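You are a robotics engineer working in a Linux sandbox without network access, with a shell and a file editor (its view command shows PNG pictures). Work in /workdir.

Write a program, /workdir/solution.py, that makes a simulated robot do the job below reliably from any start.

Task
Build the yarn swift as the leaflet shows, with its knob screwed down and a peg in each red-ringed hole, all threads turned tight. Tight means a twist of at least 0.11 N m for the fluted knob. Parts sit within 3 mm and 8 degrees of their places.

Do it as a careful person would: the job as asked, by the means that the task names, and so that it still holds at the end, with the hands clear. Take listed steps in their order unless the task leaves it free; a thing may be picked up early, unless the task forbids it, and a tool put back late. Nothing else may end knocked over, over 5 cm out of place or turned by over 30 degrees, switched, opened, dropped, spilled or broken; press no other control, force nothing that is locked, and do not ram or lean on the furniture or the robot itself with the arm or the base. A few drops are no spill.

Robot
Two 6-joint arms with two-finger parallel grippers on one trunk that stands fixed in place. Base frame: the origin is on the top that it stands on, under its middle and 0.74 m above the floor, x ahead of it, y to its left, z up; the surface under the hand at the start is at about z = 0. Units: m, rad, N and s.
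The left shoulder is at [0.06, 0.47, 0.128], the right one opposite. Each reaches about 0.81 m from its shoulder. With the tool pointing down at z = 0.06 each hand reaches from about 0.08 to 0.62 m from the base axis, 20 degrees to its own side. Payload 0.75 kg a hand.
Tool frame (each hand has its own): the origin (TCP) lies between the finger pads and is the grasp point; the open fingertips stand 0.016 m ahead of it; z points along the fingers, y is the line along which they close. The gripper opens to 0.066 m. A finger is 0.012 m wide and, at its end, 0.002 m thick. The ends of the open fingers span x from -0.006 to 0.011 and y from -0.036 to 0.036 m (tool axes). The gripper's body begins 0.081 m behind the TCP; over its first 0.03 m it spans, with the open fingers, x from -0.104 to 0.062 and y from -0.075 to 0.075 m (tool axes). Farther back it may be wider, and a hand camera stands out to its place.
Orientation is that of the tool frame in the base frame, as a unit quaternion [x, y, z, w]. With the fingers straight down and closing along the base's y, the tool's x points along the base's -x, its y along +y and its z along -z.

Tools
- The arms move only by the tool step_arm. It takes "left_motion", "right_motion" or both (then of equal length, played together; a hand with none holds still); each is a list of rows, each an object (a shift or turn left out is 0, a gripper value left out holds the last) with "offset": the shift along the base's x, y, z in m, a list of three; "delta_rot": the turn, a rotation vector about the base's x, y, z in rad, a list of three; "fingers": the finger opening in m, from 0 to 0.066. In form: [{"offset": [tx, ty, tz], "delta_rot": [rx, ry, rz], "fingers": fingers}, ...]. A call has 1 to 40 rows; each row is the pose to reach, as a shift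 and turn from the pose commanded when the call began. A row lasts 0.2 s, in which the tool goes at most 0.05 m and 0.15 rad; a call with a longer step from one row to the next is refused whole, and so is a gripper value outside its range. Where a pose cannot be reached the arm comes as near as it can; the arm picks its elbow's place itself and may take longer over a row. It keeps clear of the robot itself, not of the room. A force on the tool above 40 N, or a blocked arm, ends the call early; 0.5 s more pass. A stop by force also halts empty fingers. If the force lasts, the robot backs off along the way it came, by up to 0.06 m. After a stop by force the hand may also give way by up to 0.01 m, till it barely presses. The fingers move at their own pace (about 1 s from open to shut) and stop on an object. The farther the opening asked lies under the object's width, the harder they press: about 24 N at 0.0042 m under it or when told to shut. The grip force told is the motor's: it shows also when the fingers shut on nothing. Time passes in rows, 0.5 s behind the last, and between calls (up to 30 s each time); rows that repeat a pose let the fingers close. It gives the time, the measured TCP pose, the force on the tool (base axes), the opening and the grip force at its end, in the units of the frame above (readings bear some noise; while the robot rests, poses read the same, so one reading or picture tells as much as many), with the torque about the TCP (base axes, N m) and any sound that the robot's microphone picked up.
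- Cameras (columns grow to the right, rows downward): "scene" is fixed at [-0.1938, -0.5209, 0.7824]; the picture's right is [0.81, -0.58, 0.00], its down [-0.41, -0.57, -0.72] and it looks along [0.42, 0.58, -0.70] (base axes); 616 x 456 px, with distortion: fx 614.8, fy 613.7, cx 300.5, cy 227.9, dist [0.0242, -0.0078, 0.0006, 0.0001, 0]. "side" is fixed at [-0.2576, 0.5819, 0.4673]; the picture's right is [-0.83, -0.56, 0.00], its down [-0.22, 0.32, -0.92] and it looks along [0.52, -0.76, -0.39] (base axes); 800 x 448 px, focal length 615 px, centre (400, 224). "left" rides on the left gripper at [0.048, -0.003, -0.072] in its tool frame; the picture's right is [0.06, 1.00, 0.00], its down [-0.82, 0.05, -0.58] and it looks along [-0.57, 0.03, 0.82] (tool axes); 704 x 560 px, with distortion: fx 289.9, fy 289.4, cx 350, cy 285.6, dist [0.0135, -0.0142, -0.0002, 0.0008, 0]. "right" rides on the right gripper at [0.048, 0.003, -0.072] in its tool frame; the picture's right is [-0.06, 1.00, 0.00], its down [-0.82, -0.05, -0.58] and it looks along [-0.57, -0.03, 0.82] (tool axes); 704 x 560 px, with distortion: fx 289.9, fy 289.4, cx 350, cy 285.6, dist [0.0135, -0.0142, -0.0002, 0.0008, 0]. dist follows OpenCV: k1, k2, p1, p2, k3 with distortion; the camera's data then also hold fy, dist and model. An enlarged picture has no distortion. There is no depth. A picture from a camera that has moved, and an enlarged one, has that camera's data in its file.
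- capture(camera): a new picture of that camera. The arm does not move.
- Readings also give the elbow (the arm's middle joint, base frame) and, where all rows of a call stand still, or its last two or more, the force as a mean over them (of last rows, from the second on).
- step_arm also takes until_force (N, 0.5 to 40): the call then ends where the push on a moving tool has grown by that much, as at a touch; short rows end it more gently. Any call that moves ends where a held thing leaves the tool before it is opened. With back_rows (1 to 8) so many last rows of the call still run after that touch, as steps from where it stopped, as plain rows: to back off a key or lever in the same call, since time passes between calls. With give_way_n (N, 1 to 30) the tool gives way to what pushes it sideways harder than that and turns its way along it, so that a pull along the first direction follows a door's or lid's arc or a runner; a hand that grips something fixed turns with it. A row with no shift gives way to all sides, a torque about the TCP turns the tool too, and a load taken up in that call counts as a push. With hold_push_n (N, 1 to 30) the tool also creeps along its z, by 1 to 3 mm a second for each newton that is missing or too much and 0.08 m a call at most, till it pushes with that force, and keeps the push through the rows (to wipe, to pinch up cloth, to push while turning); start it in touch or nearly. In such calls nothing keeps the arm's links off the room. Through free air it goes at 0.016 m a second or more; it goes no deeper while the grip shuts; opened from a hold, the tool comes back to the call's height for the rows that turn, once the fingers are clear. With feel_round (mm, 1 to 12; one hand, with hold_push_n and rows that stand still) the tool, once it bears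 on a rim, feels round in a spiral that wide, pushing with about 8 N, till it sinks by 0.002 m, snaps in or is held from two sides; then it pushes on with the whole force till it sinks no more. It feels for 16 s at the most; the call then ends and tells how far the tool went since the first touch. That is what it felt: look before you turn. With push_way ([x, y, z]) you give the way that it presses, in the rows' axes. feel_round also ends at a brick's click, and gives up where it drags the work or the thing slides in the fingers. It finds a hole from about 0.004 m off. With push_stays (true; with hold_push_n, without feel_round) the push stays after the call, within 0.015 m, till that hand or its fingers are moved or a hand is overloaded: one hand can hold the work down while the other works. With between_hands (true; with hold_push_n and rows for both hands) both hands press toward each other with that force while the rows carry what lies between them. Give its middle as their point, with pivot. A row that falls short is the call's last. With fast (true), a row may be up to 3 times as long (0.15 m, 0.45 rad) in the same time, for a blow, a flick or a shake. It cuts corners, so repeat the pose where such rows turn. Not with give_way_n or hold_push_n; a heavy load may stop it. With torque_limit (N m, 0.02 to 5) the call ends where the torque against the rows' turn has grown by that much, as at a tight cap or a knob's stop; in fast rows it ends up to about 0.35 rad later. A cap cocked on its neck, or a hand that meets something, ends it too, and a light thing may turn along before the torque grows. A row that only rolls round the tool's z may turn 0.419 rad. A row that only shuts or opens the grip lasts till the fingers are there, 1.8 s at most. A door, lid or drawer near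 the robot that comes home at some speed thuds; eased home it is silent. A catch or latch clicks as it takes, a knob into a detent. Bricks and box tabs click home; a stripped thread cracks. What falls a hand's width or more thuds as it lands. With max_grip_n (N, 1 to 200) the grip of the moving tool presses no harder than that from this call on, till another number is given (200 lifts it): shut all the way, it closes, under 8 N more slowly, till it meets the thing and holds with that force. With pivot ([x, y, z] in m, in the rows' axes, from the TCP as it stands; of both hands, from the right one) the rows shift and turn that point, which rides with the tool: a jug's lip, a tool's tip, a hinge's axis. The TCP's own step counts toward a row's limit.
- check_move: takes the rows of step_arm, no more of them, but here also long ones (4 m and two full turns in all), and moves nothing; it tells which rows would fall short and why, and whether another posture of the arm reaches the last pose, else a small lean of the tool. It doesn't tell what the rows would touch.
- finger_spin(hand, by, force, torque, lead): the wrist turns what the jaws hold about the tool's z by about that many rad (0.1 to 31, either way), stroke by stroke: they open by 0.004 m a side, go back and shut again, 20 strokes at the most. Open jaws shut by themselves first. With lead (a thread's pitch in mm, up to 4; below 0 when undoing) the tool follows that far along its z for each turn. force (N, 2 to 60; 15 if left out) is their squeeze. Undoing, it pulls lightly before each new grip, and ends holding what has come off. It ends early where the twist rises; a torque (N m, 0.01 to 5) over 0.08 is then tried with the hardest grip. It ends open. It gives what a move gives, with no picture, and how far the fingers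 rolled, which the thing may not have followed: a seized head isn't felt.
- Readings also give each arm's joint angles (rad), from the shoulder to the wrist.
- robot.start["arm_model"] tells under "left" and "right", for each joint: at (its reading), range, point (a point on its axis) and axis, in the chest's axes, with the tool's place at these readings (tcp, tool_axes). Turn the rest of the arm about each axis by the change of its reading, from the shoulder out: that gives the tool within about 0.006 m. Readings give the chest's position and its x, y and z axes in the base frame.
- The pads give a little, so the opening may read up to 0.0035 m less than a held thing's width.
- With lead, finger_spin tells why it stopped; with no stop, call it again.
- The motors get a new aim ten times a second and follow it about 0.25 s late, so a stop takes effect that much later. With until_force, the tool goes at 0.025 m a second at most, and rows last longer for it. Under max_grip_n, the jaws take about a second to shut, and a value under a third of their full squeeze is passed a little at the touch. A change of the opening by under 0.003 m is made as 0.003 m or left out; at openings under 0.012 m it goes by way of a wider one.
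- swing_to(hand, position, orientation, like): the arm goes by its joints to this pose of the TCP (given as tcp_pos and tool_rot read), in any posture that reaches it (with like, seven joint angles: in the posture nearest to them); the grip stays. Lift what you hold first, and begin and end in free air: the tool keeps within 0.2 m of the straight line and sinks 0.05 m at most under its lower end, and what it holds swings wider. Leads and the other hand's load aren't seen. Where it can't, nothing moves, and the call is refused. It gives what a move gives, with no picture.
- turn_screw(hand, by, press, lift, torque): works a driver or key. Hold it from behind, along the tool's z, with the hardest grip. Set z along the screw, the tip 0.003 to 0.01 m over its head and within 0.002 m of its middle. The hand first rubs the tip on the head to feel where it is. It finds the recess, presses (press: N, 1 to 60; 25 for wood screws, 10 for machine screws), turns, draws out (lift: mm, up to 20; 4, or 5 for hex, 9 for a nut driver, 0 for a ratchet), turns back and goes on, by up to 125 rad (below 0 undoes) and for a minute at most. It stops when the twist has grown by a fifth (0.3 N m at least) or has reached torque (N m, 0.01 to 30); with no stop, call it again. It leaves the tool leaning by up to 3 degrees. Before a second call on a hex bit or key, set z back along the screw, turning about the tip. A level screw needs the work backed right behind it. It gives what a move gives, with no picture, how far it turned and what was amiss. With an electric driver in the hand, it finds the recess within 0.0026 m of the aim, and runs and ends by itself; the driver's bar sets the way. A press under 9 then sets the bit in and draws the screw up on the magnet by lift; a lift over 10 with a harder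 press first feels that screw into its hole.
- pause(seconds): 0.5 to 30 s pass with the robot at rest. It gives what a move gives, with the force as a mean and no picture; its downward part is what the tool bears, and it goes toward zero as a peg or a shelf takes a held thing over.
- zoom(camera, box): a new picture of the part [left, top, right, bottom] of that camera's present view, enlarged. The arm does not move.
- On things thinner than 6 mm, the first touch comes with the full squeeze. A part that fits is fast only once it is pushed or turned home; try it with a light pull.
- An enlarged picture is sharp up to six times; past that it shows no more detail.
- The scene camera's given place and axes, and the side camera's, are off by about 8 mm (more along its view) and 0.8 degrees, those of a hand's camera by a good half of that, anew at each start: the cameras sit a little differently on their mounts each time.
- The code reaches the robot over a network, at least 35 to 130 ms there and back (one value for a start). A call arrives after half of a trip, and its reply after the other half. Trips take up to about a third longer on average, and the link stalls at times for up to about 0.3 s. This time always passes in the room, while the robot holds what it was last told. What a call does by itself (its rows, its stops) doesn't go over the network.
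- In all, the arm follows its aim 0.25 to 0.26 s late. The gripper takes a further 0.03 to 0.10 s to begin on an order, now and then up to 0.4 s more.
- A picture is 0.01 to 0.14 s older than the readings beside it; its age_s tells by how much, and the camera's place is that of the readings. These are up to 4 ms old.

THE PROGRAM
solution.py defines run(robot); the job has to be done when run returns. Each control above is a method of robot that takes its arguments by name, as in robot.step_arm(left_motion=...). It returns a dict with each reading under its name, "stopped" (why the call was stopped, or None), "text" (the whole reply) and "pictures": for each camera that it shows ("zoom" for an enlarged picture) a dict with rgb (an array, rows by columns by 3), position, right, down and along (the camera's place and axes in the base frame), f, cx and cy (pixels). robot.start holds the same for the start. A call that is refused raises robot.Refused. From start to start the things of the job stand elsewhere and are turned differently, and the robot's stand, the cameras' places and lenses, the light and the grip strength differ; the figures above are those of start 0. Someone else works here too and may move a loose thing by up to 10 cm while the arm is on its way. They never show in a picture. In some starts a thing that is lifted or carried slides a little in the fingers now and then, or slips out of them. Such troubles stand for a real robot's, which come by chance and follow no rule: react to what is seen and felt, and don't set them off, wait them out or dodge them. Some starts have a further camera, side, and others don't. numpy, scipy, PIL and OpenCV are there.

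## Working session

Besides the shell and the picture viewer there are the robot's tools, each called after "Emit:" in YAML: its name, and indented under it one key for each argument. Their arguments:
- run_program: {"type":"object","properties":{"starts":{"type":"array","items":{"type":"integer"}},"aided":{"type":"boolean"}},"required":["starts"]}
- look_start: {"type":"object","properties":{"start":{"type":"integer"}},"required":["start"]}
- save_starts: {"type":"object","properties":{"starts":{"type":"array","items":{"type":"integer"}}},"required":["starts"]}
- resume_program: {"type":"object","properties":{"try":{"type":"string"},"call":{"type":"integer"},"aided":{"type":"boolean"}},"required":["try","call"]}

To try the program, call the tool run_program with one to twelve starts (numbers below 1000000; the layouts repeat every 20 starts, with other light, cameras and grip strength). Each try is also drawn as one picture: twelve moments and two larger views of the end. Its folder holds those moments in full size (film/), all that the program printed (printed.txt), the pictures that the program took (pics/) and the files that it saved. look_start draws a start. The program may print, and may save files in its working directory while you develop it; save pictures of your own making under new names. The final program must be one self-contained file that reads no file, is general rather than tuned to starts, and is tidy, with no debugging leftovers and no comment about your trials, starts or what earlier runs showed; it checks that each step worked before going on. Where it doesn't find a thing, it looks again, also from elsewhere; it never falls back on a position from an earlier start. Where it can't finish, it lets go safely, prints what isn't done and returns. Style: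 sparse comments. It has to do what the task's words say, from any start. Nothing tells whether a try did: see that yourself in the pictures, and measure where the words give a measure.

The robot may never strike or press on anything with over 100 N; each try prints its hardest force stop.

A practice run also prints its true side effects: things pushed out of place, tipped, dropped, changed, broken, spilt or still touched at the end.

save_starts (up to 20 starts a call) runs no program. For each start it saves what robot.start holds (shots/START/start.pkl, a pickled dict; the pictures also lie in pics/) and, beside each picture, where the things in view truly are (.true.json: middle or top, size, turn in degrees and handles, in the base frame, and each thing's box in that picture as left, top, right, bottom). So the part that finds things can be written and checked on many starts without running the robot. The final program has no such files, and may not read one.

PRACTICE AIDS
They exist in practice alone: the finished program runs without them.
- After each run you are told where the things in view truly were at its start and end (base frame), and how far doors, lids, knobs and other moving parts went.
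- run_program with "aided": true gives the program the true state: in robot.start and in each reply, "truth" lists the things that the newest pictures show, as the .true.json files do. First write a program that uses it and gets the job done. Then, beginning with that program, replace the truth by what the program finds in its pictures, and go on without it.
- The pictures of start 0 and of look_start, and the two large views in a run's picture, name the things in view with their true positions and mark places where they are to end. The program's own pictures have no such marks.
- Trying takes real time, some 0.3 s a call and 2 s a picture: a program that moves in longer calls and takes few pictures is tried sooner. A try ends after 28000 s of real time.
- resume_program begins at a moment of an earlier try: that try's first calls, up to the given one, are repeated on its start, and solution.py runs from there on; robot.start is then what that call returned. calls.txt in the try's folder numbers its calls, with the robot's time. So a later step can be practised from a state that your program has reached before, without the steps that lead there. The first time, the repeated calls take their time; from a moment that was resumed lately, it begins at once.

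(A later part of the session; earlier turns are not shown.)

```bash
cd /workdir && ls && ls runs | tail -20 && wc -l src/*.py dev/*.py && cat solution.py
```

```text
dev
mont.py
pics
runs
shots
solution.py
src
start0
006_start0
007_start0
008_start0
008_start13
008_start2
008_start8
009_start13
009_start2
009_start5
010_start1
011_start0
012_start0
013_start0
014_start0
015_start0
016_start0
017_start0
017_start2
018_start0
018_start2
  152 src/a_geom.py
  173 src/b_shape.py
   78 src/c_parts.py
  145 src/d_fit.py
  161 src/e_hand.py
   90 src/f_bench.py
  147 src/g_plan.py
  109 src/h_job.py
   69 dev/ba.py
   41 dev/exp.py
   76 dev/fingerfit.py
   25 dev/harness.py
   27 dev/id1.py
   22 dev/id2.py
   22 dev/id3.py
   20 dev/id4.py
   13 dev/logrobot.py
   23 dev/plot.py
   16 dev/rect.py
   26 dev/replay.py
   86 dev/shapefit.py
   13 dev/t1.py
    6 dev/t2.py
   16 dev/t3.py
   13 dev/t4.py
   11 dev/t5.py
    6 dev/t6.py
    6 dev/t7.py
   14 dev/t8.py
   11 dev/t_finger.py
   56 dev/util.py
 1673 total
import sys; sys.path[:0]=['/workdir/src','/workdir/dev']
from exp import *
def run(robot):
    robot=Log(robot); watch(quiet=True)
    try: go(robot)
    finally: robot.save()
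def go(robot):
    b,B,seat=begin(robot)
    put(B,b.washer,[(seat(HUB_TOP),0)],(0.05,0.055),0.036)
    put(B,b.brown,[(seat(0.042,a*DEG),0) for a in (45,135)],(0.05,0.045),0.028,(0.015,))
    put(B,b.pale,[(seat(0.042,yaw_of(b.brown.T)+90*DEG),0)],(0.05,0.045),0.020,(0.012,0.007))
    for h in b.hands: B.park(h)
    checkpoint(B,'bars')
```

```bash
cd /workdir && cat src/a_geom.py src/b_shape.py src/c_parts.py
```

```text
import math

import cv2
import numpy as np
from scipy import ndimage
from scipy.optimize import least_squares
from scipy.spatial import ConvexHull
from scipy.spatial.transform import Rotation

MM = 1e-3
DEG = math.pi / 180
EX, EY, EZ = np.eye(3)


# ---------------------------------------------------------------- geometry

def norm(v):
    return float(np.linalg.norm(v))


def unit(v):
    v = np.asarray(v, float)
    return v / max(norm(v), 1e-12)


def wrap(angle, period=2 * math.pi):
    return (angle + period / 2) % period - period / 2


def heading(angle):
    return np.array([math.cos(angle), math.sin(angle), 0.0])


def rot(w):
    return cv2.Rodrigues(np.array(w, float))[0]


def rotvec(R):
    w = 0.5 * np.array([R[2, 1] - R[1, 2], R[0, 2] - R[2, 0], R[1, 0] - R[0, 1]])
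    s, c = norm(w), 0.5 * (R[0, 0] + R[1, 1] + R[2, 2] - 1)
    if c < -0.9:
        return Rotation.from_matrix(R).as_rotvec()
    return w * (math.atan2(s, c) / s if s > 1e-12 else 1.0)


def rot_between(a, b):
    axis = np.cross(a, b)
    return rot(unit(axis) * math.atan2(norm(axis), np.dot(a, b)))


def pose(p=(0, 0, 0), R=None):
    T = np.eye(4)
    T[:3, 3] = p
    if R is not None:
        T[:3, :3] = R
    return T


def flat_pose(p, yaw=0.0):
    return pose(p, rot(EZ * yaw))


def inv(T):
    return np.linalg.inv(T)


def apply(T, P):
    return np.asarray(P, float) @ T[:3, :3].T + T[:3, 3]


def moved(T, d):
    """T shifted by d[:3] and turned by d[3:] about its own origin, in the outer axes."""
    return pose(T[:3, 3] + d[:3], rot(d[3:]) @ T[:3, :3])


def shifted(T, d):
    return pose(T[:3, 3] + d, T[:3, :3])


def gap(A, B):
    """The d with moved(B, d) == A."""
    return np.r_[A[:3, 3] - B[:3, 3], rotvec(A[:3, :3] @ B[:3, :3].T)]


def yaw_of(T):
    return math.atan2(T[1, 0], T[0, 0])


def tilt_of(T):
    return math.acos(np.clip(T[2, 2], -1, 1))


def turn_about(axis, a, b):
    """The angle that turns a toward b about the axis."""
    return math.atan2(np.linalg.det([axis, a, b]), a @ b - (a @ axis) * (b @ axis))


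class Chain:
    """Kinematics of one arm: shoulder yaw and pitch, elbow, and a wrist whose three axes meet."""
    JOINTS = [0, 1, 3, 4, 5, 6]

    def __init__(self, model, chest):
        pick = lambda key: np.array(model[key], float)[self.JOINTS]
        self.q0, self.limits = pick('at'), pick('range')
        self.points = pick('point') + chest
        self.axes = np.array([unit(a) for a in pick('axis')])
        u, _, vt = np.linalg.svd(np.array(model['tool_axes'], float).T)
        self.tool = pose(np.array(model['tcp']) + chest, u @ vt)
        self.shoulder, elbow, wrist = self.points[[1, 2, 4]]
        self.wrist = apply(inv(self.tool), wrist)
        self.lengths = norm(elbow - self.shoulder), norm(wrist - elbow)
        self.straight = self.q0[2] - turn_about(self.axes[2], elbow - self.shoulder, wrist - elbow)

    def frames(self, q):
        R, p = np.eye(3), np.zeros(3)
        points, axes = np.empty((6, 3)), np.empty((6, 3))
        for i in range(6):
            points[i], axes[i] = R @ self.points[i] + p, R @ self.axes[i]
            R = R @ rot(self.axes[i] * (q[i] - self.q0[i]))
            p = points[i] - R @ self.points[i]
        return pose(p, R) @ self.tool, points, axes

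    def forward(self, q):
        return self.frames(q)[0]

    def jacobian(self, q):
        T, points, axes = self.frames(q)
        return T, np.vstack([np.cross(axes, T[:3, 3] - points).T, axes.T])

    def stretch(self, T):
        return norm(apply(T, self.wrist) - self.shoulder)

    def inverse(self, goal):
        """Joint angles for this pose with the elbow up, or None."""
        a, b = self.lengths
        reach = apply(goal, self.wrist) - self.shoulder
        cosine = (reach @ reach - a * a - b * b) / (2 * a * b)
        if abs(cosine) > 0.999:
            return None
        q = self.q0.copy()
        q[2] = self.straight + math.acos(cosine)
        q[0] += turn_about(self.axes[0], self.points[4] - self.shoulder, reach)
        _, points, axes = self.frames(q)
        q[1] += turn_about(axes[1], points[4] - self.shoulder, reach)
        for joint, column in ((3, 2), (4, 2), (5, 0)):
            T, _, axes = self.frames(q)
            q[joint] = wrap(q[joint] + turn_about(axes[joint], T[:3, column], goal[:3, column]))
        return self.polish(goal, q)

    def polish(self, goal, q):
        T, J = self.jacobian(q)
        return q + np.linalg.solve(J.T @ J + 1e-6 * np.eye(6), J.T @ gap(goal, T))
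from a_geom import *


# ---------------------------------------------------------------- shapes

class Shape:
    """Convex solids, which hide things, and the edges that show in a picture. Built in mm."""

    def __init__(self):
        self.solids, self.lines, self.circles, self.walls = [], [], [], []

    def box(self, low, high, edges=True):
        low, high = np.array(low) * MM, np.array(high) * MM
        self.solids.append(np.vstack([np.c_[np.eye(3), high], np.c_[-np.eye(3), -low]]))
        if edges:
            self.outline([(x, y, high[2] / MM) for x, y in self.corners(low / MM, high / MM)])
            self.outline([(x, y, low[2] / MM) for x, y in self.corners(low / MM, high / MM)])
            for x, y in self.corners(low / MM, high / MM):
                self.line((x, y, low[2] / MM), (x, y, high[2] / MM))
        return self

    def hull(self, points):
        planes = ConvexHull(np.array(points) * MM).equations * [1, 1, 1, -1]
        self.solids.append(np.unique(planes.round(7), axis=0))
        return self

    @staticmethod
    def corners(low, high):
        return [(low[0], low[1]), (high[0], low[1]), (high[0], high[1]), (low[0], high[1])]

    def line(self, a, b, density=1.0):
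        self.lines.append((np.array(a) * MM, np.array(b) * MM, density))
        return self

    def outline(self, points, density=1.0):
        for a, b in zip(points, points[1:] + points[:1]):
            self.line(a, b, density)
        return self

    def circle(self, centre, radius, density=1.0):
        self.circles.append((np.array(centre) * MM, radius * MM, density))
        return self

    def lathe(self, profile, density=1.0):
        """A turned body about z; the profile lists (radius, height) upward."""
        angle = np.arange(14) * 2 * math.pi / 14
        for (r0, z0), (r1, z1) in zip(profile, profile[1:]):
            if z1 > z0:
                nr, nz = unit([z1 - z0, r0 - r1])
                self.walls.append((r0 * MM, z0 * MM, r1 * MM, z1 * MM, nr, nz, density))
                reach = (nr * r0 * math.cos(math.pi / 14) + nz * z0) * MM
                sides = np.c_[nr * np.cos(angle), nr * np.sin(angle), [nz] * 14, [reach] * 14]
                self.solids.append(np.vstack([sides, [0, 0, 1, z1 * MM], [0, 0, -1, -z0 * MM]]))
        return self

    def edges(self, eye, spacing):
        """Points on the edges as seen from the eye, their tangents and the numbers of their curves."""
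        lines = list(self.lines)
        for r0, z0, r1, z1, nr, nz, density in self.walls:
            c = (nr * r0 + nz * (z0 - eye[2])) / (nr * math.hypot(eye[0], eye[1]) + 1e-9)
            for side in (-1, 1):
                out = heading(math.atan2(eye[1], eye[0]) + side * math.acos(np.clip(c, -1, 1)))
                lines.append((r0 * out + z0 * EZ, r1 * out + z1 * EZ, density * (abs(c) < 0.95)))
        points, tangents, curves = [], [], []
        for k, (a, b, density) in enumerate(lines):
            n = int(norm(b - a) * density / spacing + 0.5)
            points.append(a + np.outer((np.arange(n) + 0.5) / max(n, 1), b - a))
            tangents.append(np.tile(unit(b - a), (n, 1)))
            curves.append(np.full(n, k))
        for k, (centre, radius, density) in enumerate(self.circles):
            n = max(8, int(2 * math.pi * radius * density / spacing))
            t = (np.arange(n) + 0.5) * 2 * math.pi / n
            points.append(centre + radius * np.c_[np.cos(t), np.sin(t), 0 * t])
            tangents.append(np.c_[-np.sin(t), np.cos(t), 0 * t])
            curves.append(np.full(n, len(lines) + k))
        return np.vstack(points), np.vstack(tangents), np.concatenate(curves)

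    def hides(self, points, eye, margin=-0.15 * MM):
        hidden = np.zeros(len(points), bool)
        for planes in self.solids:
            room = planes[:, 3] + margin - points @ planes[:, :3].T
            rate = (eye - points) @ planes[:, :3].T
            t = room / np.where(np.abs(rate) < 1e-12, 1e-12, rate)
            enter = np.where(rate <= -1e-12, t, 0).max(1)
            leave = np.where(rate > -1e-12, t, 1).min(1)
            hidden |= np.maximum(enter, 0) < np.minimum(leave, 1)
        return hidden

    def distance(self, points):
        """A lower bound on each point's distance from the solids."""
        return np.min([(points @ s[:, :3].T - s[:, 3]).max(1) for s in self.solids], axis=0)


class Picture:
    def __init__(self, data):
        self.rgb = np.ascontiguousarray(data['rgb'][:, :, :3])
        self.height, self.width = self.rgb.shape[:2]
        self.f = np.array([data['f'], data.get('fy', data['f'])])
        self.centre = np.array([data['cx'], data['cy']]) - 0.5
        self.dist = np.array(data['dist'], float) if data.get('dist') is not None else np.zeros(5)
        u, _, vt = np.linalg.svd(np.array([data['right'], data['down'], data['along']], float).T)
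        self.given = pose(data['position'], u @ vt)
        self.pose = self.given
        self.cache = {}

    def pixels(self, P):
        """Where points given in the camera's frame show; far outside for those out of view."""
        z = np.maximum(P[..., 2], 1e-4)
        x, y = P[..., 0] / z, P[..., 1] / z
        r2 = np.minimum(x * x + y * y, 3.0)
        k1, k2, p1, p2, k3 = self.dist
        k = 1 + r2 * (k1 + r2 * (k2 + r2 * k3))
        xc, yc = np.clip(x, -2, 2), np.clip(y, -2, 2)
        u = x * k + 2 * p1 * xc * yc + p2 * (r2 + 2 * xc * xc)
        v = y * k + p1 * (r2 + 2 * yc * yc) + 2 * p2 * xc * yc
        return np.stack([u, v], -1) * self.f + self.centre

    def project(self, P):
        return self.pixels(apply(inv(self.pose), P))

    def inside(self, uv, border=3):
        return ((uv[..., 0] > border) & (uv[..., 0] < self.width - 1 - border) &
                (uv[..., 1] > border) & (uv[..., 1] < self.height - 1 - border))

    def smooth(self, sigma):
        if sigma not in self.cache:
            self.cache[sigma] = cv2.GaussianBlur(self.rgb.astype(np.float32), (0, 0), sigma)
        return self.cache[sigma]

    def sample(self, uv, sigma=0.8):
        uv = uv.astype(np.float32)
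        return cv2.remap(self.smooth(sigma), uv[..., 0], uv[..., 1], cv2.INTER_LINEAR,
                         borderMode=cv2.BORDER_REPLICATE)

    def find_edges(self, uv, normal, step):
        """Along each normal: the offset of the likeliest edge in pixels, and its strength."""
        along = np.c_[-normal[:, 1], normal[:, 0]]
        s = np.arange(-9, 10) * step * 0.6
        grid = (uv[:, None, None] + s[None, :, None, None] * normal[:, None, None] +
                (np.array([-1.2, 0, 1.2]) * step)[None, None, :, None] * along[:, None, None])
        colour = self.sample(grid.reshape(len(uv), -1, 2), 0.7 * step).reshape(len(uv), -1, 3, 3).mean(2)
        level = colour.mean((1, 2))[:, None] + 30
        change = colour[:, 2:] - colour[:, :-2]
        grey = change.mean(2, keepdims=True)
        g = np.linalg.norm(grey + 2.0 * (change - grey), axis=2) / level
        a, b, c = g[:, :-2], g[:, 1:-1], g[:, 2:]
        offset = s[2:-2] + 0.3 * step * (a - c) / np.minimum(a - 2 * b + c, -1e-9) * ((b > a) & (b >= c))
        strength = np.where((b > a) & (b >= c), b / (b + 0.08), 0)
        best = np.argmax(strength * np.exp(-0.5 * (offset / (2.5 * step)) ** 2), axis=1)
        rows = np.arange(len(uv))
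        return offset[rows, best], strength[rows, best]

    def edge_maps(self, blur):
        """At half size, for eight directions: how near an edge of that direction lies."""
        if 'edges' not in self.cache:
            small = cv2.resize(self.smooth(0.8), None, fx=0.5, fy=0.5, interpolation=cv2.INTER_AREA)
            grey = small.mean(2, keepdims=True)
            level = cv2.blur(grey, (7, 7)) + 30
            small = grey + 2.0 * (small - grey)
            gx, gy = (cv2.Sobel(small, -1, *d, scale=0.25) for d in ((1, 0), (0, 1)))
            xx, yy, xy = (gx * gx).sum(2), (gy * gy).sum(2), (gx * gy).sum(2)
            size = np.sqrt(xx + yy) / level
            size = size ** 2 / (size ** 2 + 0.2 ** 2)
            double = np.arctan2(2 * xy, xx - yy)
            self.cache['edges'] = [size * np.maximum(np.cos(double - k * math.pi / 4), 0) ** 3 for k in range(8)]
        if ('edges', blur) not in self.cache:
            reach = np.ones((2 * int(blur / 4) + 1,) * 2, np.uint8)
            maps = [cv2.GaussianBlur(cv2.dilate(m.astype(np.float32), reach), (0, 0), 0.3 + blur / 4)
                    for m in self.cache['edges']]
            maps = np.array([m - 0.6 * cv2.blur(m, (int(11 + 3 * blur),) * 2) for m in maps])
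            maps[:, [0, -1]] = maps[:, :, [0, -1]] = 0.05
            self.cache['edges', blur] = maps
        return self.cache['edges', blur]
from b_shape import *

# ---------------------------------------------------------------- the kit (origins at the middle of the underside)

FELT_Z = 9 * MM
HUB_TOP, SPINDLE_TOP = 34 * MM, 70 * MM
WASHER_HEIGHT, BAR_HEIGHT, KNOB_HEIGHT, STUB, PEG_HEIGHT = 8 * MM, 16 * MM, 21 * MM, 14 * MM, 104 * MM
RING_AT = 125 * MM
HOLDERS = np.array([(x, y, 11) for y in (230, -230) for x in (-55, 35)]) * MM


def base_shape():
    shape = Shape().lathe([(70, 0), (70, 18), (64, 24), (22, 24), (17, 34)])
    shape.lathe([(4, 34), (4, 69), (3, 70)], 2)
    for r, z, density in ((70, 10, 0.5), (70, 18, 1), (64, 24, 1), (22, 24, 1), (17, 34, 1), (3, 70, 2)):
        shape.circle((0, 0, z), r, density)
    return shape


def washer_shape():
    shape = Shape().lathe([(15, 0), (15, 8)])
    return shape.circle((0, 0, 8), 15).circle((0, 0, 0), 15, 0.5).circle((0, 0, 8), 4.5, 2)


def bar_shape(notch_up):
    notch, top = 13.6, 15.8
    plain, cut = (0.2, top) if notch_up else (top, 0.2)
    shape = Shape().box((-175, -13, 0.2), (-notch, 13, top), False).box((notch, -13, 0.2), (175, 13, top), False)
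    shape.box((-20, -13, min(plain, 8)), (20, 13, max(plain, 8)), False)
    side = [(-175, plain), (175, plain), (175, cut), (notch, cut), (notch, 8), (-notch, 8), (-notch, cut), (-175, cut)]
    for (x0, z0), (x1, z1) in zip(side, side[1:] + side[:1]):
        for y in (-13, 13):
            shape.line((x0, y, z0), (x1, y, z1), 0.5 if abs(x1 - x0) > 50 else 1.5)
        shape.line((x0, -13, z0), (x0, 13, z0), 1.5)
    shape.circle((0, 0, 8 if notch_up else top), 4.6, 2)
    for end in (-1, 1):
        for x, z, r in ((95, top, 4.9), (155, top, 4.9), (125, 16.3, 10.4), (125, 16.3, 5.75)):
            shape.circle((end * x, 0, z), r, 1.5)
    return shape


def knob_shape():
    shape = Shape().lathe([(17, 0), (17, 14)], 0.5).lathe([(16.5, 14), (16.5, 16.6), (14.9, 19.2)], 0.5)
    return shape.circle((0, 0, 19.2), 14.9, 1.5).circle((0, 0, 16.6), 16.5).circle((0, 0, 0), 17, 0.3)


def peg_shape():
    shape = Shape().lathe([(4.3, 0), (4.3, 14)])
    shape.lathe([(9.5, 14), (9.5, 17.3), (7, 21.5), (7, 89), (9, 94), (9, 99), (5, 104)])
    for z, r, density in ((104, 5, 1), (99, 9, 0.5), (94, 9, 0.5), (17.3, 9.5, 0.7), (14, 9.5, 0.7)):
        shape.circle((0, 0, z), r, density)
    return shape


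def board_shape():
    shape = Shape().box((-165, -260, 0), (165, 260, 8), False)
    shape.outline([(x, y, 8.7) for x, y in Shape.corners((-161, -256), (161, 256))], 0.5)
    for x, y, _ in HOLDERS / MM:
        shape.box((x - 14.9, y - 14.9, 9), (x + 14.9, y + 14.9, 24.9))
    return shape


def fingers_shape(opening):
    """In the tool's frame."""
    shape = Shape()
    for side in (-1, 1):
        at = lambda x, y, z: (x + 3, side * (y + opening / 2 / MM - 0.15), z)
        shape.line(at(5.1, 0, 16), at(-5.1, 0, 16), 3)
        shape.line(at(5.1, 1.1, 16), at(13.2, 19.4, -24)).line(at(-5.1, 0, 16), at(-19.4, 4.1, -24))
        shape.hull([at(*p) for p in ((5.1, 0, 16), (-5.1, 0, 16), (5.1, 1.1, 16), (-5.1, 1.1, 16), (13.2, 19.4, -24),
                                     (13.2, 4.1, -24), (-19.4, 4.1, -24), (-19.4, 19.4, -24))])
        shape.hull([at(x, y, z) for x, z in ((13, -22), (-20, -24), (26, -40), (-28, -42), (24, -56), (-24, -75))
                    for y in (4, 30)])
    return shape


BASE, WASHER, KNOB, PEG, BOARD = base_shape(), washer_shape(), knob_shape(), peg_shape(), board_shape()
BROWN, PALE = bar_shape(True), bar_shape(False)
```

```bash
cd /workdir && cat src/d_fit.py src/e_hand.py
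```

```text
from c_parts import *


# ---------------------------------------------------------------- fitting shapes to pictures

def spread(shift, turn, axes=None, lever=(0, 0, 0)):
    """How far a pose may be off: mm and degrees along the given axes, turning about origin + lever."""
    R = np.eye(3) if axes is None else axes[:3, :3]
    S = np.zeros((6, 6))
    S[:3, :3] = R * (np.ones(3) * shift * MM)
    S[3:, 3:] = R * (np.ones(3) * turn * DEG)
    S[:3, 3:] = np.cross(lever, S[3:, 3:].T).T
    return S


class Item:
    """A shape in a fit. One that rides is fixed to the camera; one that is unseen only hides others."""

    def __init__(self, shape, T, loose=None, rides=False, unseen=False, parent=None):
        self.shape, self.T, self.rides, self.unseen, self.parent = shape, T, rides, unseen, parent
        self.loose = np.zeros((6, 6)) if loose is None else loose
        self.support, self.seen, self.off = 0.0, 0, np.zeros(6)


class Fit:
    """Moves one camera and some items, each within its spread, onto the edges in that camera's pictures."""

    def __init__(self, pictures, items, camera_loose=None):
        self.pictures, self.items = pictures, items
        self.camera = pictures[0].pose
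        self.camera_loose = np.zeros((6, 6)) if camera_loose is None else camera_loose
        self.state = np.zeros(6 + 6 * len(items))
        self.rng = np.random.default_rng(0)
        self.covariance = np.eye(len(self.state))

    def visible(self, picture, item, spacing):
        eye = apply(inv(item.T), self.camera[:3, 3])
        points, tangents, _ = item.shape.edges(eye, spacing * max(norm(eye), 0.08) / picture.f[0])
        points, tangents = apply(item.T, points), tangents @ item.T[:3, :3].T
        keep = picture.inside(picture.project(points))
        for other in self.items:
            if keep.any():
                back = inv(other.T)
                keep[keep] = ~other.shape.hides(apply(back, points[keep]), apply(back, self.camera[:3, 3]),
                                                -0.15 * MM if other is item else 0.3 * MM)
        return points[keep], tangents[keep]

    def samples(self, picture, spacing, chosen=None):
        """Pixels, normals, item numbers and the pixels' derivatives by the state."""
        picture.pose = self.camera
        parts = []
        for k, item in enumerate(self.items):
            if item.unseen or (chosen is not None and item not in chosen):
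                continue
            P, tangents = self.visible(picture, item, spacing)
            local = apply(inv(self.camera), P)
            by_point = np.zeros((len(P), 2, 3))
            by_point[:, [0, 1], [0, 1]] = 1
            by_point[:, :, 2] = -local[:, :2] / local[:, 2:]
            by_point = (by_point * picture.f[:, None] / local[:, 2, None, None]) @ self.camera[:3, :3].T
            about = lambda T: np.concatenate([by_point, np.cross((P - T[:3, 3])[:, None], by_point)], axis=2)
            J = np.zeros((len(P), 2, len(self.state)))
            for mover in (item, item.parent):
                if mover is not None:
                    i = 6 + 6 * self.items.index(mover)
                    J[:, :, i:i + 6] = about(mover.T) @ mover.loose
            if not item.rides:
                J[:, :, :6] = -about(self.camera) @ self.camera_loose
            t = np.einsum('nij,nj->ni', by_point, tangents)
            normal = np.c_[-t[:, 1], t[:, 0]] / (np.linalg.norm(t, axis=1)[:, None] + 1e-9)
            parts.append((picture.pixels(local), normal, np.full(len(P), k), J))
        return [np.concatenate(column) for column in zip(*parts)]

    def advance(self, d):
        self.state += d
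        camera = moved(self.camera, self.camera_loose @ d[:6])
        own = {item: moved(item.T, item.loose @ d[6 + 6 * k:12 + 6 * k]) @ inv(item.T)
               for k, item in enumerate(self.items)}
        for k, item in enumerate(self.items):
            item.T = own[item] @ item.T
            if item.parent is not None:
                item.T = own[item.parent] @ item.T
            if item.rides:
                item.T = camera @ inv(self.camera) @ item.T
            item.off = self.state[6 + 6 * k:12 + 6 * k]
        self.camera = camera
        for picture in self.pictures:
            picture.pose = camera

    def search(self, item=None, by=None, rounds=2):
        """Coarse search over one item's spread, or the camera's, judged by the edges of the items in by."""
        by = by or ([item] if item else [i for i in self.items if not i.rides])
        first = 6 + 6 * self.items.index(item) if item else 0
        span = slice(first, first + 6)
        picture, limit = self.pictures[0], 60.0
        for _ in range(rounds):
            uv, normal, _, J = self.samples(picture, 5, by)
            if len(uv) < 10:
                return self
            pick = self.rng.permutation(len(uv))[:260]
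            uv, normal, J = uv[pick], normal[pick], J[pick][:, :, span]
            way = np.round(np.arctan2(normal[:, 1], normal[:, 0]) * 8 / math.pi).astype(int) % 8
            stiffness = np.einsum('nia,nib->ab', J, J) / len(uv)
            reach = min(limit, math.sqrt(np.linalg.eigvalsh(stiffness)[-1]) + 1e-3)
            best, scale = np.zeros((1, 6)), (1e3 if limit == 60.0 else reach)
            for blur in [b for b in (16, 8, 4, 2) if b <= max(reach / 2, 2)] + [1]:
                root = np.linalg.cholesky(np.linalg.inv(np.eye(6) / 1.4 + stiffness / scale ** 2))
                count = 5000 if len(best) == 1 else 2000
                tries = np.vstack([best, best[np.arange(count) % len(best)] + self.rng.normal(size=(count, 6)) @ root.T])
                maps = picture.edge_maps(blur)
                u, v = (np.clip((uv[:, i] + 0.5 + tries @ J[:, i].T) / 2, 0, maps.shape[2 - i] - 1).astype(np.int32)
                        for i in (0, 1))
                score = maps[way, v, u].mean(1) - 0.002 * ((tries + self.state[span]) ** 2).sum(1)
                best, scale = tries[np.argsort(-score)[:40]], 0.7 * blur
            d = np.zeros(len(self.state))
            d[span] = best[0]
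            self.advance(d)
            limit = 8.0
        return self

    def refine(self, steps=(2.5, 1.6, 1, 1)):
        for step in steps:
            rows = []
            for picture in self.pictures:
                uv, normal, owner, J = self.samples(picture, 5)
                if len(uv):
                    rows.append((*picture.find_edges(uv, normal, step), owner, np.einsum('ni,nia->na', normal, J)))
            if not rows:
                return self
            offset, strength, owner, J = (np.concatenate(column) for column in zip(*rows))
            d = np.zeros(len(self.state))
            for _ in range(6):
                weight = strength ** 2 / (1 + ((offset - J @ d) / (0.9 * step)) ** 2) ** 2 / step ** 2
                information = J.T @ (J * weight[:, None]) + np.eye(len(d))
                d = np.linalg.solve(information, J.T @ (weight * offset) - self.state)
            self.advance(d)
        self.covariance = np.linalg.inv(information)
        good = (strength > 0.4) & (np.abs(offset - J @ d) < 1.2 * step)
        for k, item in enumerate(self.items):
            item.seen = int(good[owner == k].sum())
            item.support = item.seen / max((owner == k).sum(), 1)
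        return self

    def camera_covariance(self):
        return self.camera_loose @ self.covariance[:6, :6] @ self.camera_loose.T
from d_fit import *

# ---------------------------------------------------------------- one arm

DOWN = np.diag([-1.0, 1.0, -1.0])
OPEN = 66 * MM


class Trouble(Exception):
    """A step went wrong and has to be taken up again."""


def between(A, B, s, yaw=None):
    """The pose a share s of the way from A to B, turning by yaw about the vertical."""
    turn = B[:3, :3] @ A[:3, :3].T
    if yaw is None:
        yaw = math.atan2(turn[1, 0] - turn[0, 1], turn[0, 0] + turn[1, 1])
    lean = rotvec(rot(-EZ * yaw) @ turn)
    return pose(A[:3, 3] + s * (B[:3, 3] - A[:3, 3]), rot(EZ * yaw * s) @ rot(lean * s) @ A[:3, :3])


def sweep(A, B, pace=25 * MM, yaw=None):
    """Poses from A to B, one for each row, easing in and out."""
    turn = 2 * norm(gap(between(A, B, 0.5, yaw), A)[3:])
    rows = int(1.3 * max(norm(B[:3, 3] - A[:3, 3]) / pace, turn / 0.1)) + 2
    shares = np.arange(1, rows + 1) / rows
    return [between(A, B, s - 0.3 * math.sin(2 * math.pi * s) / (2 * math.pi), yaw) for s in shares]


class Hand:
    """Poses are true poses of the tool: the readings, corrected by what the hand's camera has shown."""
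    FRICTION = np.array([5.3, 8.5, 9.1, 2.4, 2.5, 6.5]) * 1e-3
    SAG = np.array([0, 34, 35, 50, 30, 0]) * 1e-3
    DOUBT = np.r_[[0.03] * 6, 0.012, 0.012, 0.003, 0.004, 0.004, 0.015]

    def __init__(self, robot, name):
        self.robot, self.name, self.side = robot, name, 1 if name == 'left' else -1
        self.chain = Chain(robot.start['arm_model'][name], np.array(robot.start['chest position']))
        self.offsets, self.covariance = np.zeros(12), np.diag(self.DOUBT ** 2)
        self.sightings, self.rest, self.rest_at = [], np.zeros(6), np.zeros(6)
        self.held, self.grip = None, None
        self.read(robot.start)
        self.command, self.drag, self.trim = self.reading, np.zeros(6), np.zeros(6)
        self.aim = self.q
        picture = Picture(robot.start['pictures'][name])
        picture.pose = inv(self.reading) @ picture.given
        fingers = Item(fingers_shape(self.width), np.eye(4))
        self.mount = Fit([picture], [fingers], spread(4, 0.35)).search().refine().camera

    def read(self, reply):
        own = lambda key: reply[f'{self.name}_{key}']
        self.reading = pose(own('tcp_pos'), Rotation.from_quat(own('tool_rot')).as_matrix())
        self.q = self.chain.polish(self.reading, np.array(own('joint angles'))[Chain.JOINTS])
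        self.width, self.force = own('gripper_width'), np.array(own('wrist_force'))
        return reply

    @property
    def pose(self):
        return self.true(self.q)

    def modelled(self, q):
        """The pose by the joint offsets and the stand's offset, and its derivative by these."""
        T, J = self.chain.jacobian(q + self.offsets[:6])
        T = pose(self.offsets[6:9], rot(self.offsets[9:])) @ T
        by_stand = np.eye(6)
        by_stand[:3, 3:] = np.cross(np.eye(3), T[:3, 3]).T
        return T, np.c_[J, by_stand]

    def nearby(self, q):
        return self.rest * math.exp(-0.5 * norm((q - self.rest_at) / [0.3, 0.4, 0.5, 1, 1, 2]) ** 2)

    def true(self, q):
        return moved(self.modelled(q)[0], self.nearby(q))

    def solve(self, T):
        """The joint readings at which the tool truly has this pose, or None."""
        stand = inv(pose(self.offsets[6:9], rot(self.offsets[9:])))
        q = self.chain.inverse(stand @ T)
        if q is None:
            return None
        q = self.chain.polish(stand @ moved(T, -self.nearby(q - self.offsets[:6])), q) - self.offsets[:6]
        low, high = self.chain.limits.T
        if q[2] < self.chain.straight + 0.2 or np.any(q < low + 0.05) or np.any(q > high - 0.05):
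            return None
        return q

    def learn(self, T, covariance):
        """Takes in that the tool was seen at T."""
        self.sightings = self.sightings[-24:] + [(self.q, T, covariance)]
        for _ in range(2):
            information = np.diag(self.DOUBT ** -2.0)
            pull = -information @ self.offsets
            for q, seen, unsure in self.sightings:
                model, H = self.modelled(q)
                weight = np.linalg.inv(unsure + H[:, :6] @ H[:, :6].T * 0.004 ** 2 + np.diag([1e-6] * 3 + [1e-5] * 3))
                information += H.T @ weight @ H
                pull += H.T @ weight @ gap(seen, model)
            self.covariance = np.linalg.inv(information)
            self.offsets = self.offsets + self.covariance @ pull
        self.rest, self.rest_at = gap(T, self.modelled(self.q)[0]), self.q

    def camera_spread(self):
        T, H = self.modelled(self.q)
        tool = H @ self.covariance @ H.T + np.diag([2 * MM] * 3 + [0.4 * DEG] * 3) ** 2
        lever = np.eye(6)
        lever[:3, 3:] = np.cross(np.eye(3), T[:3, :3] @ self.mount[:3, 3]).T
        return lever @ np.linalg.cholesky(tool)

    def picture(self):
        picture = Picture(self.robot.capture(camera=self.name)['pictures'][self.name])
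        picture.pose = self.pose @ self.mount
        return picture

    def sag(self, q):
        T, points, axes = self.chain.frames(q)
        return self.SAG * np.cross(axes, np.array([points[4]] * 3 + [T[:3, 3]] * 3) - points)[:, 2]

    def lead(self, q):
        """The pose to command so that the soft joints come to q."""
        self.drag = np.clip(self.drag + (q - self.aim) / 0.002, -1, 1)
        self.aim = q
        return self.chain.forward(q + self.sag(q) + self.FRICTION * self.drag + self.trim)

    def play(self, commands, **options):
        fingers = {'fingers': options.pop('fingers')} if 'fingers' in options else {}
        for first in range(0, len(commands), 40):
            part = commands[first:first + 40]
            rows = [{'offset': d[:3].tolist(), 'delta_rot': d[3:].tolist(), **fingers}
                    for d in (gap(T, self.command) for T in part)]
            reply = self.read(self.robot.step_arm(**{self.name + '_motion': rows}, **options))
            if reply['stopped']:
                self.after_stop(reply)
                raise Trouble(reply['stopped'])
            self.command = part[-1]

    def after_stop(self, reply):
        self.aim, self.drag, self.trim = self.q, np.zeros(6), np.zeros(6)
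        self.command = self.reading if 'now the measured' in reply['text'] else self.lead(self.q)

    def follow(self, poses, **options):
        joints = [self.solve(T) for T in poses]
        if any(q is None for q in joints):
            raise Trouble('out of reach')
        self.play([self.lead(q) for q in joints + joints[-1:]], **options)

    @property
    def aimed(self):
        return self.true(self.aim)

    def go(self, T, pace=20 * MM, **options):
        self.follow(sweep(self.aimed, T, pace), **options)

    def swing(self, T):
        """Goes to a pose in the readings' terms; the command is then known exactly."""
        q = self.chain.inverse(T)
        self.read(self.robot.swing_to(hand=self.name, position=T[:3, 3].tolist(), like=np.insert(q, 2, 0).tolist(),
                                      orientation=Rotation.from_matrix(T[:3, :3]).as_quat().tolist()))
        self.command, self.aim, self.drag, self.trim = T, self.q, np.zeros(6), np.zeros(6)

    def set_fingers(self, opening, **options):
        self.play([self.command] * 2, fingers=opening, **options)
```

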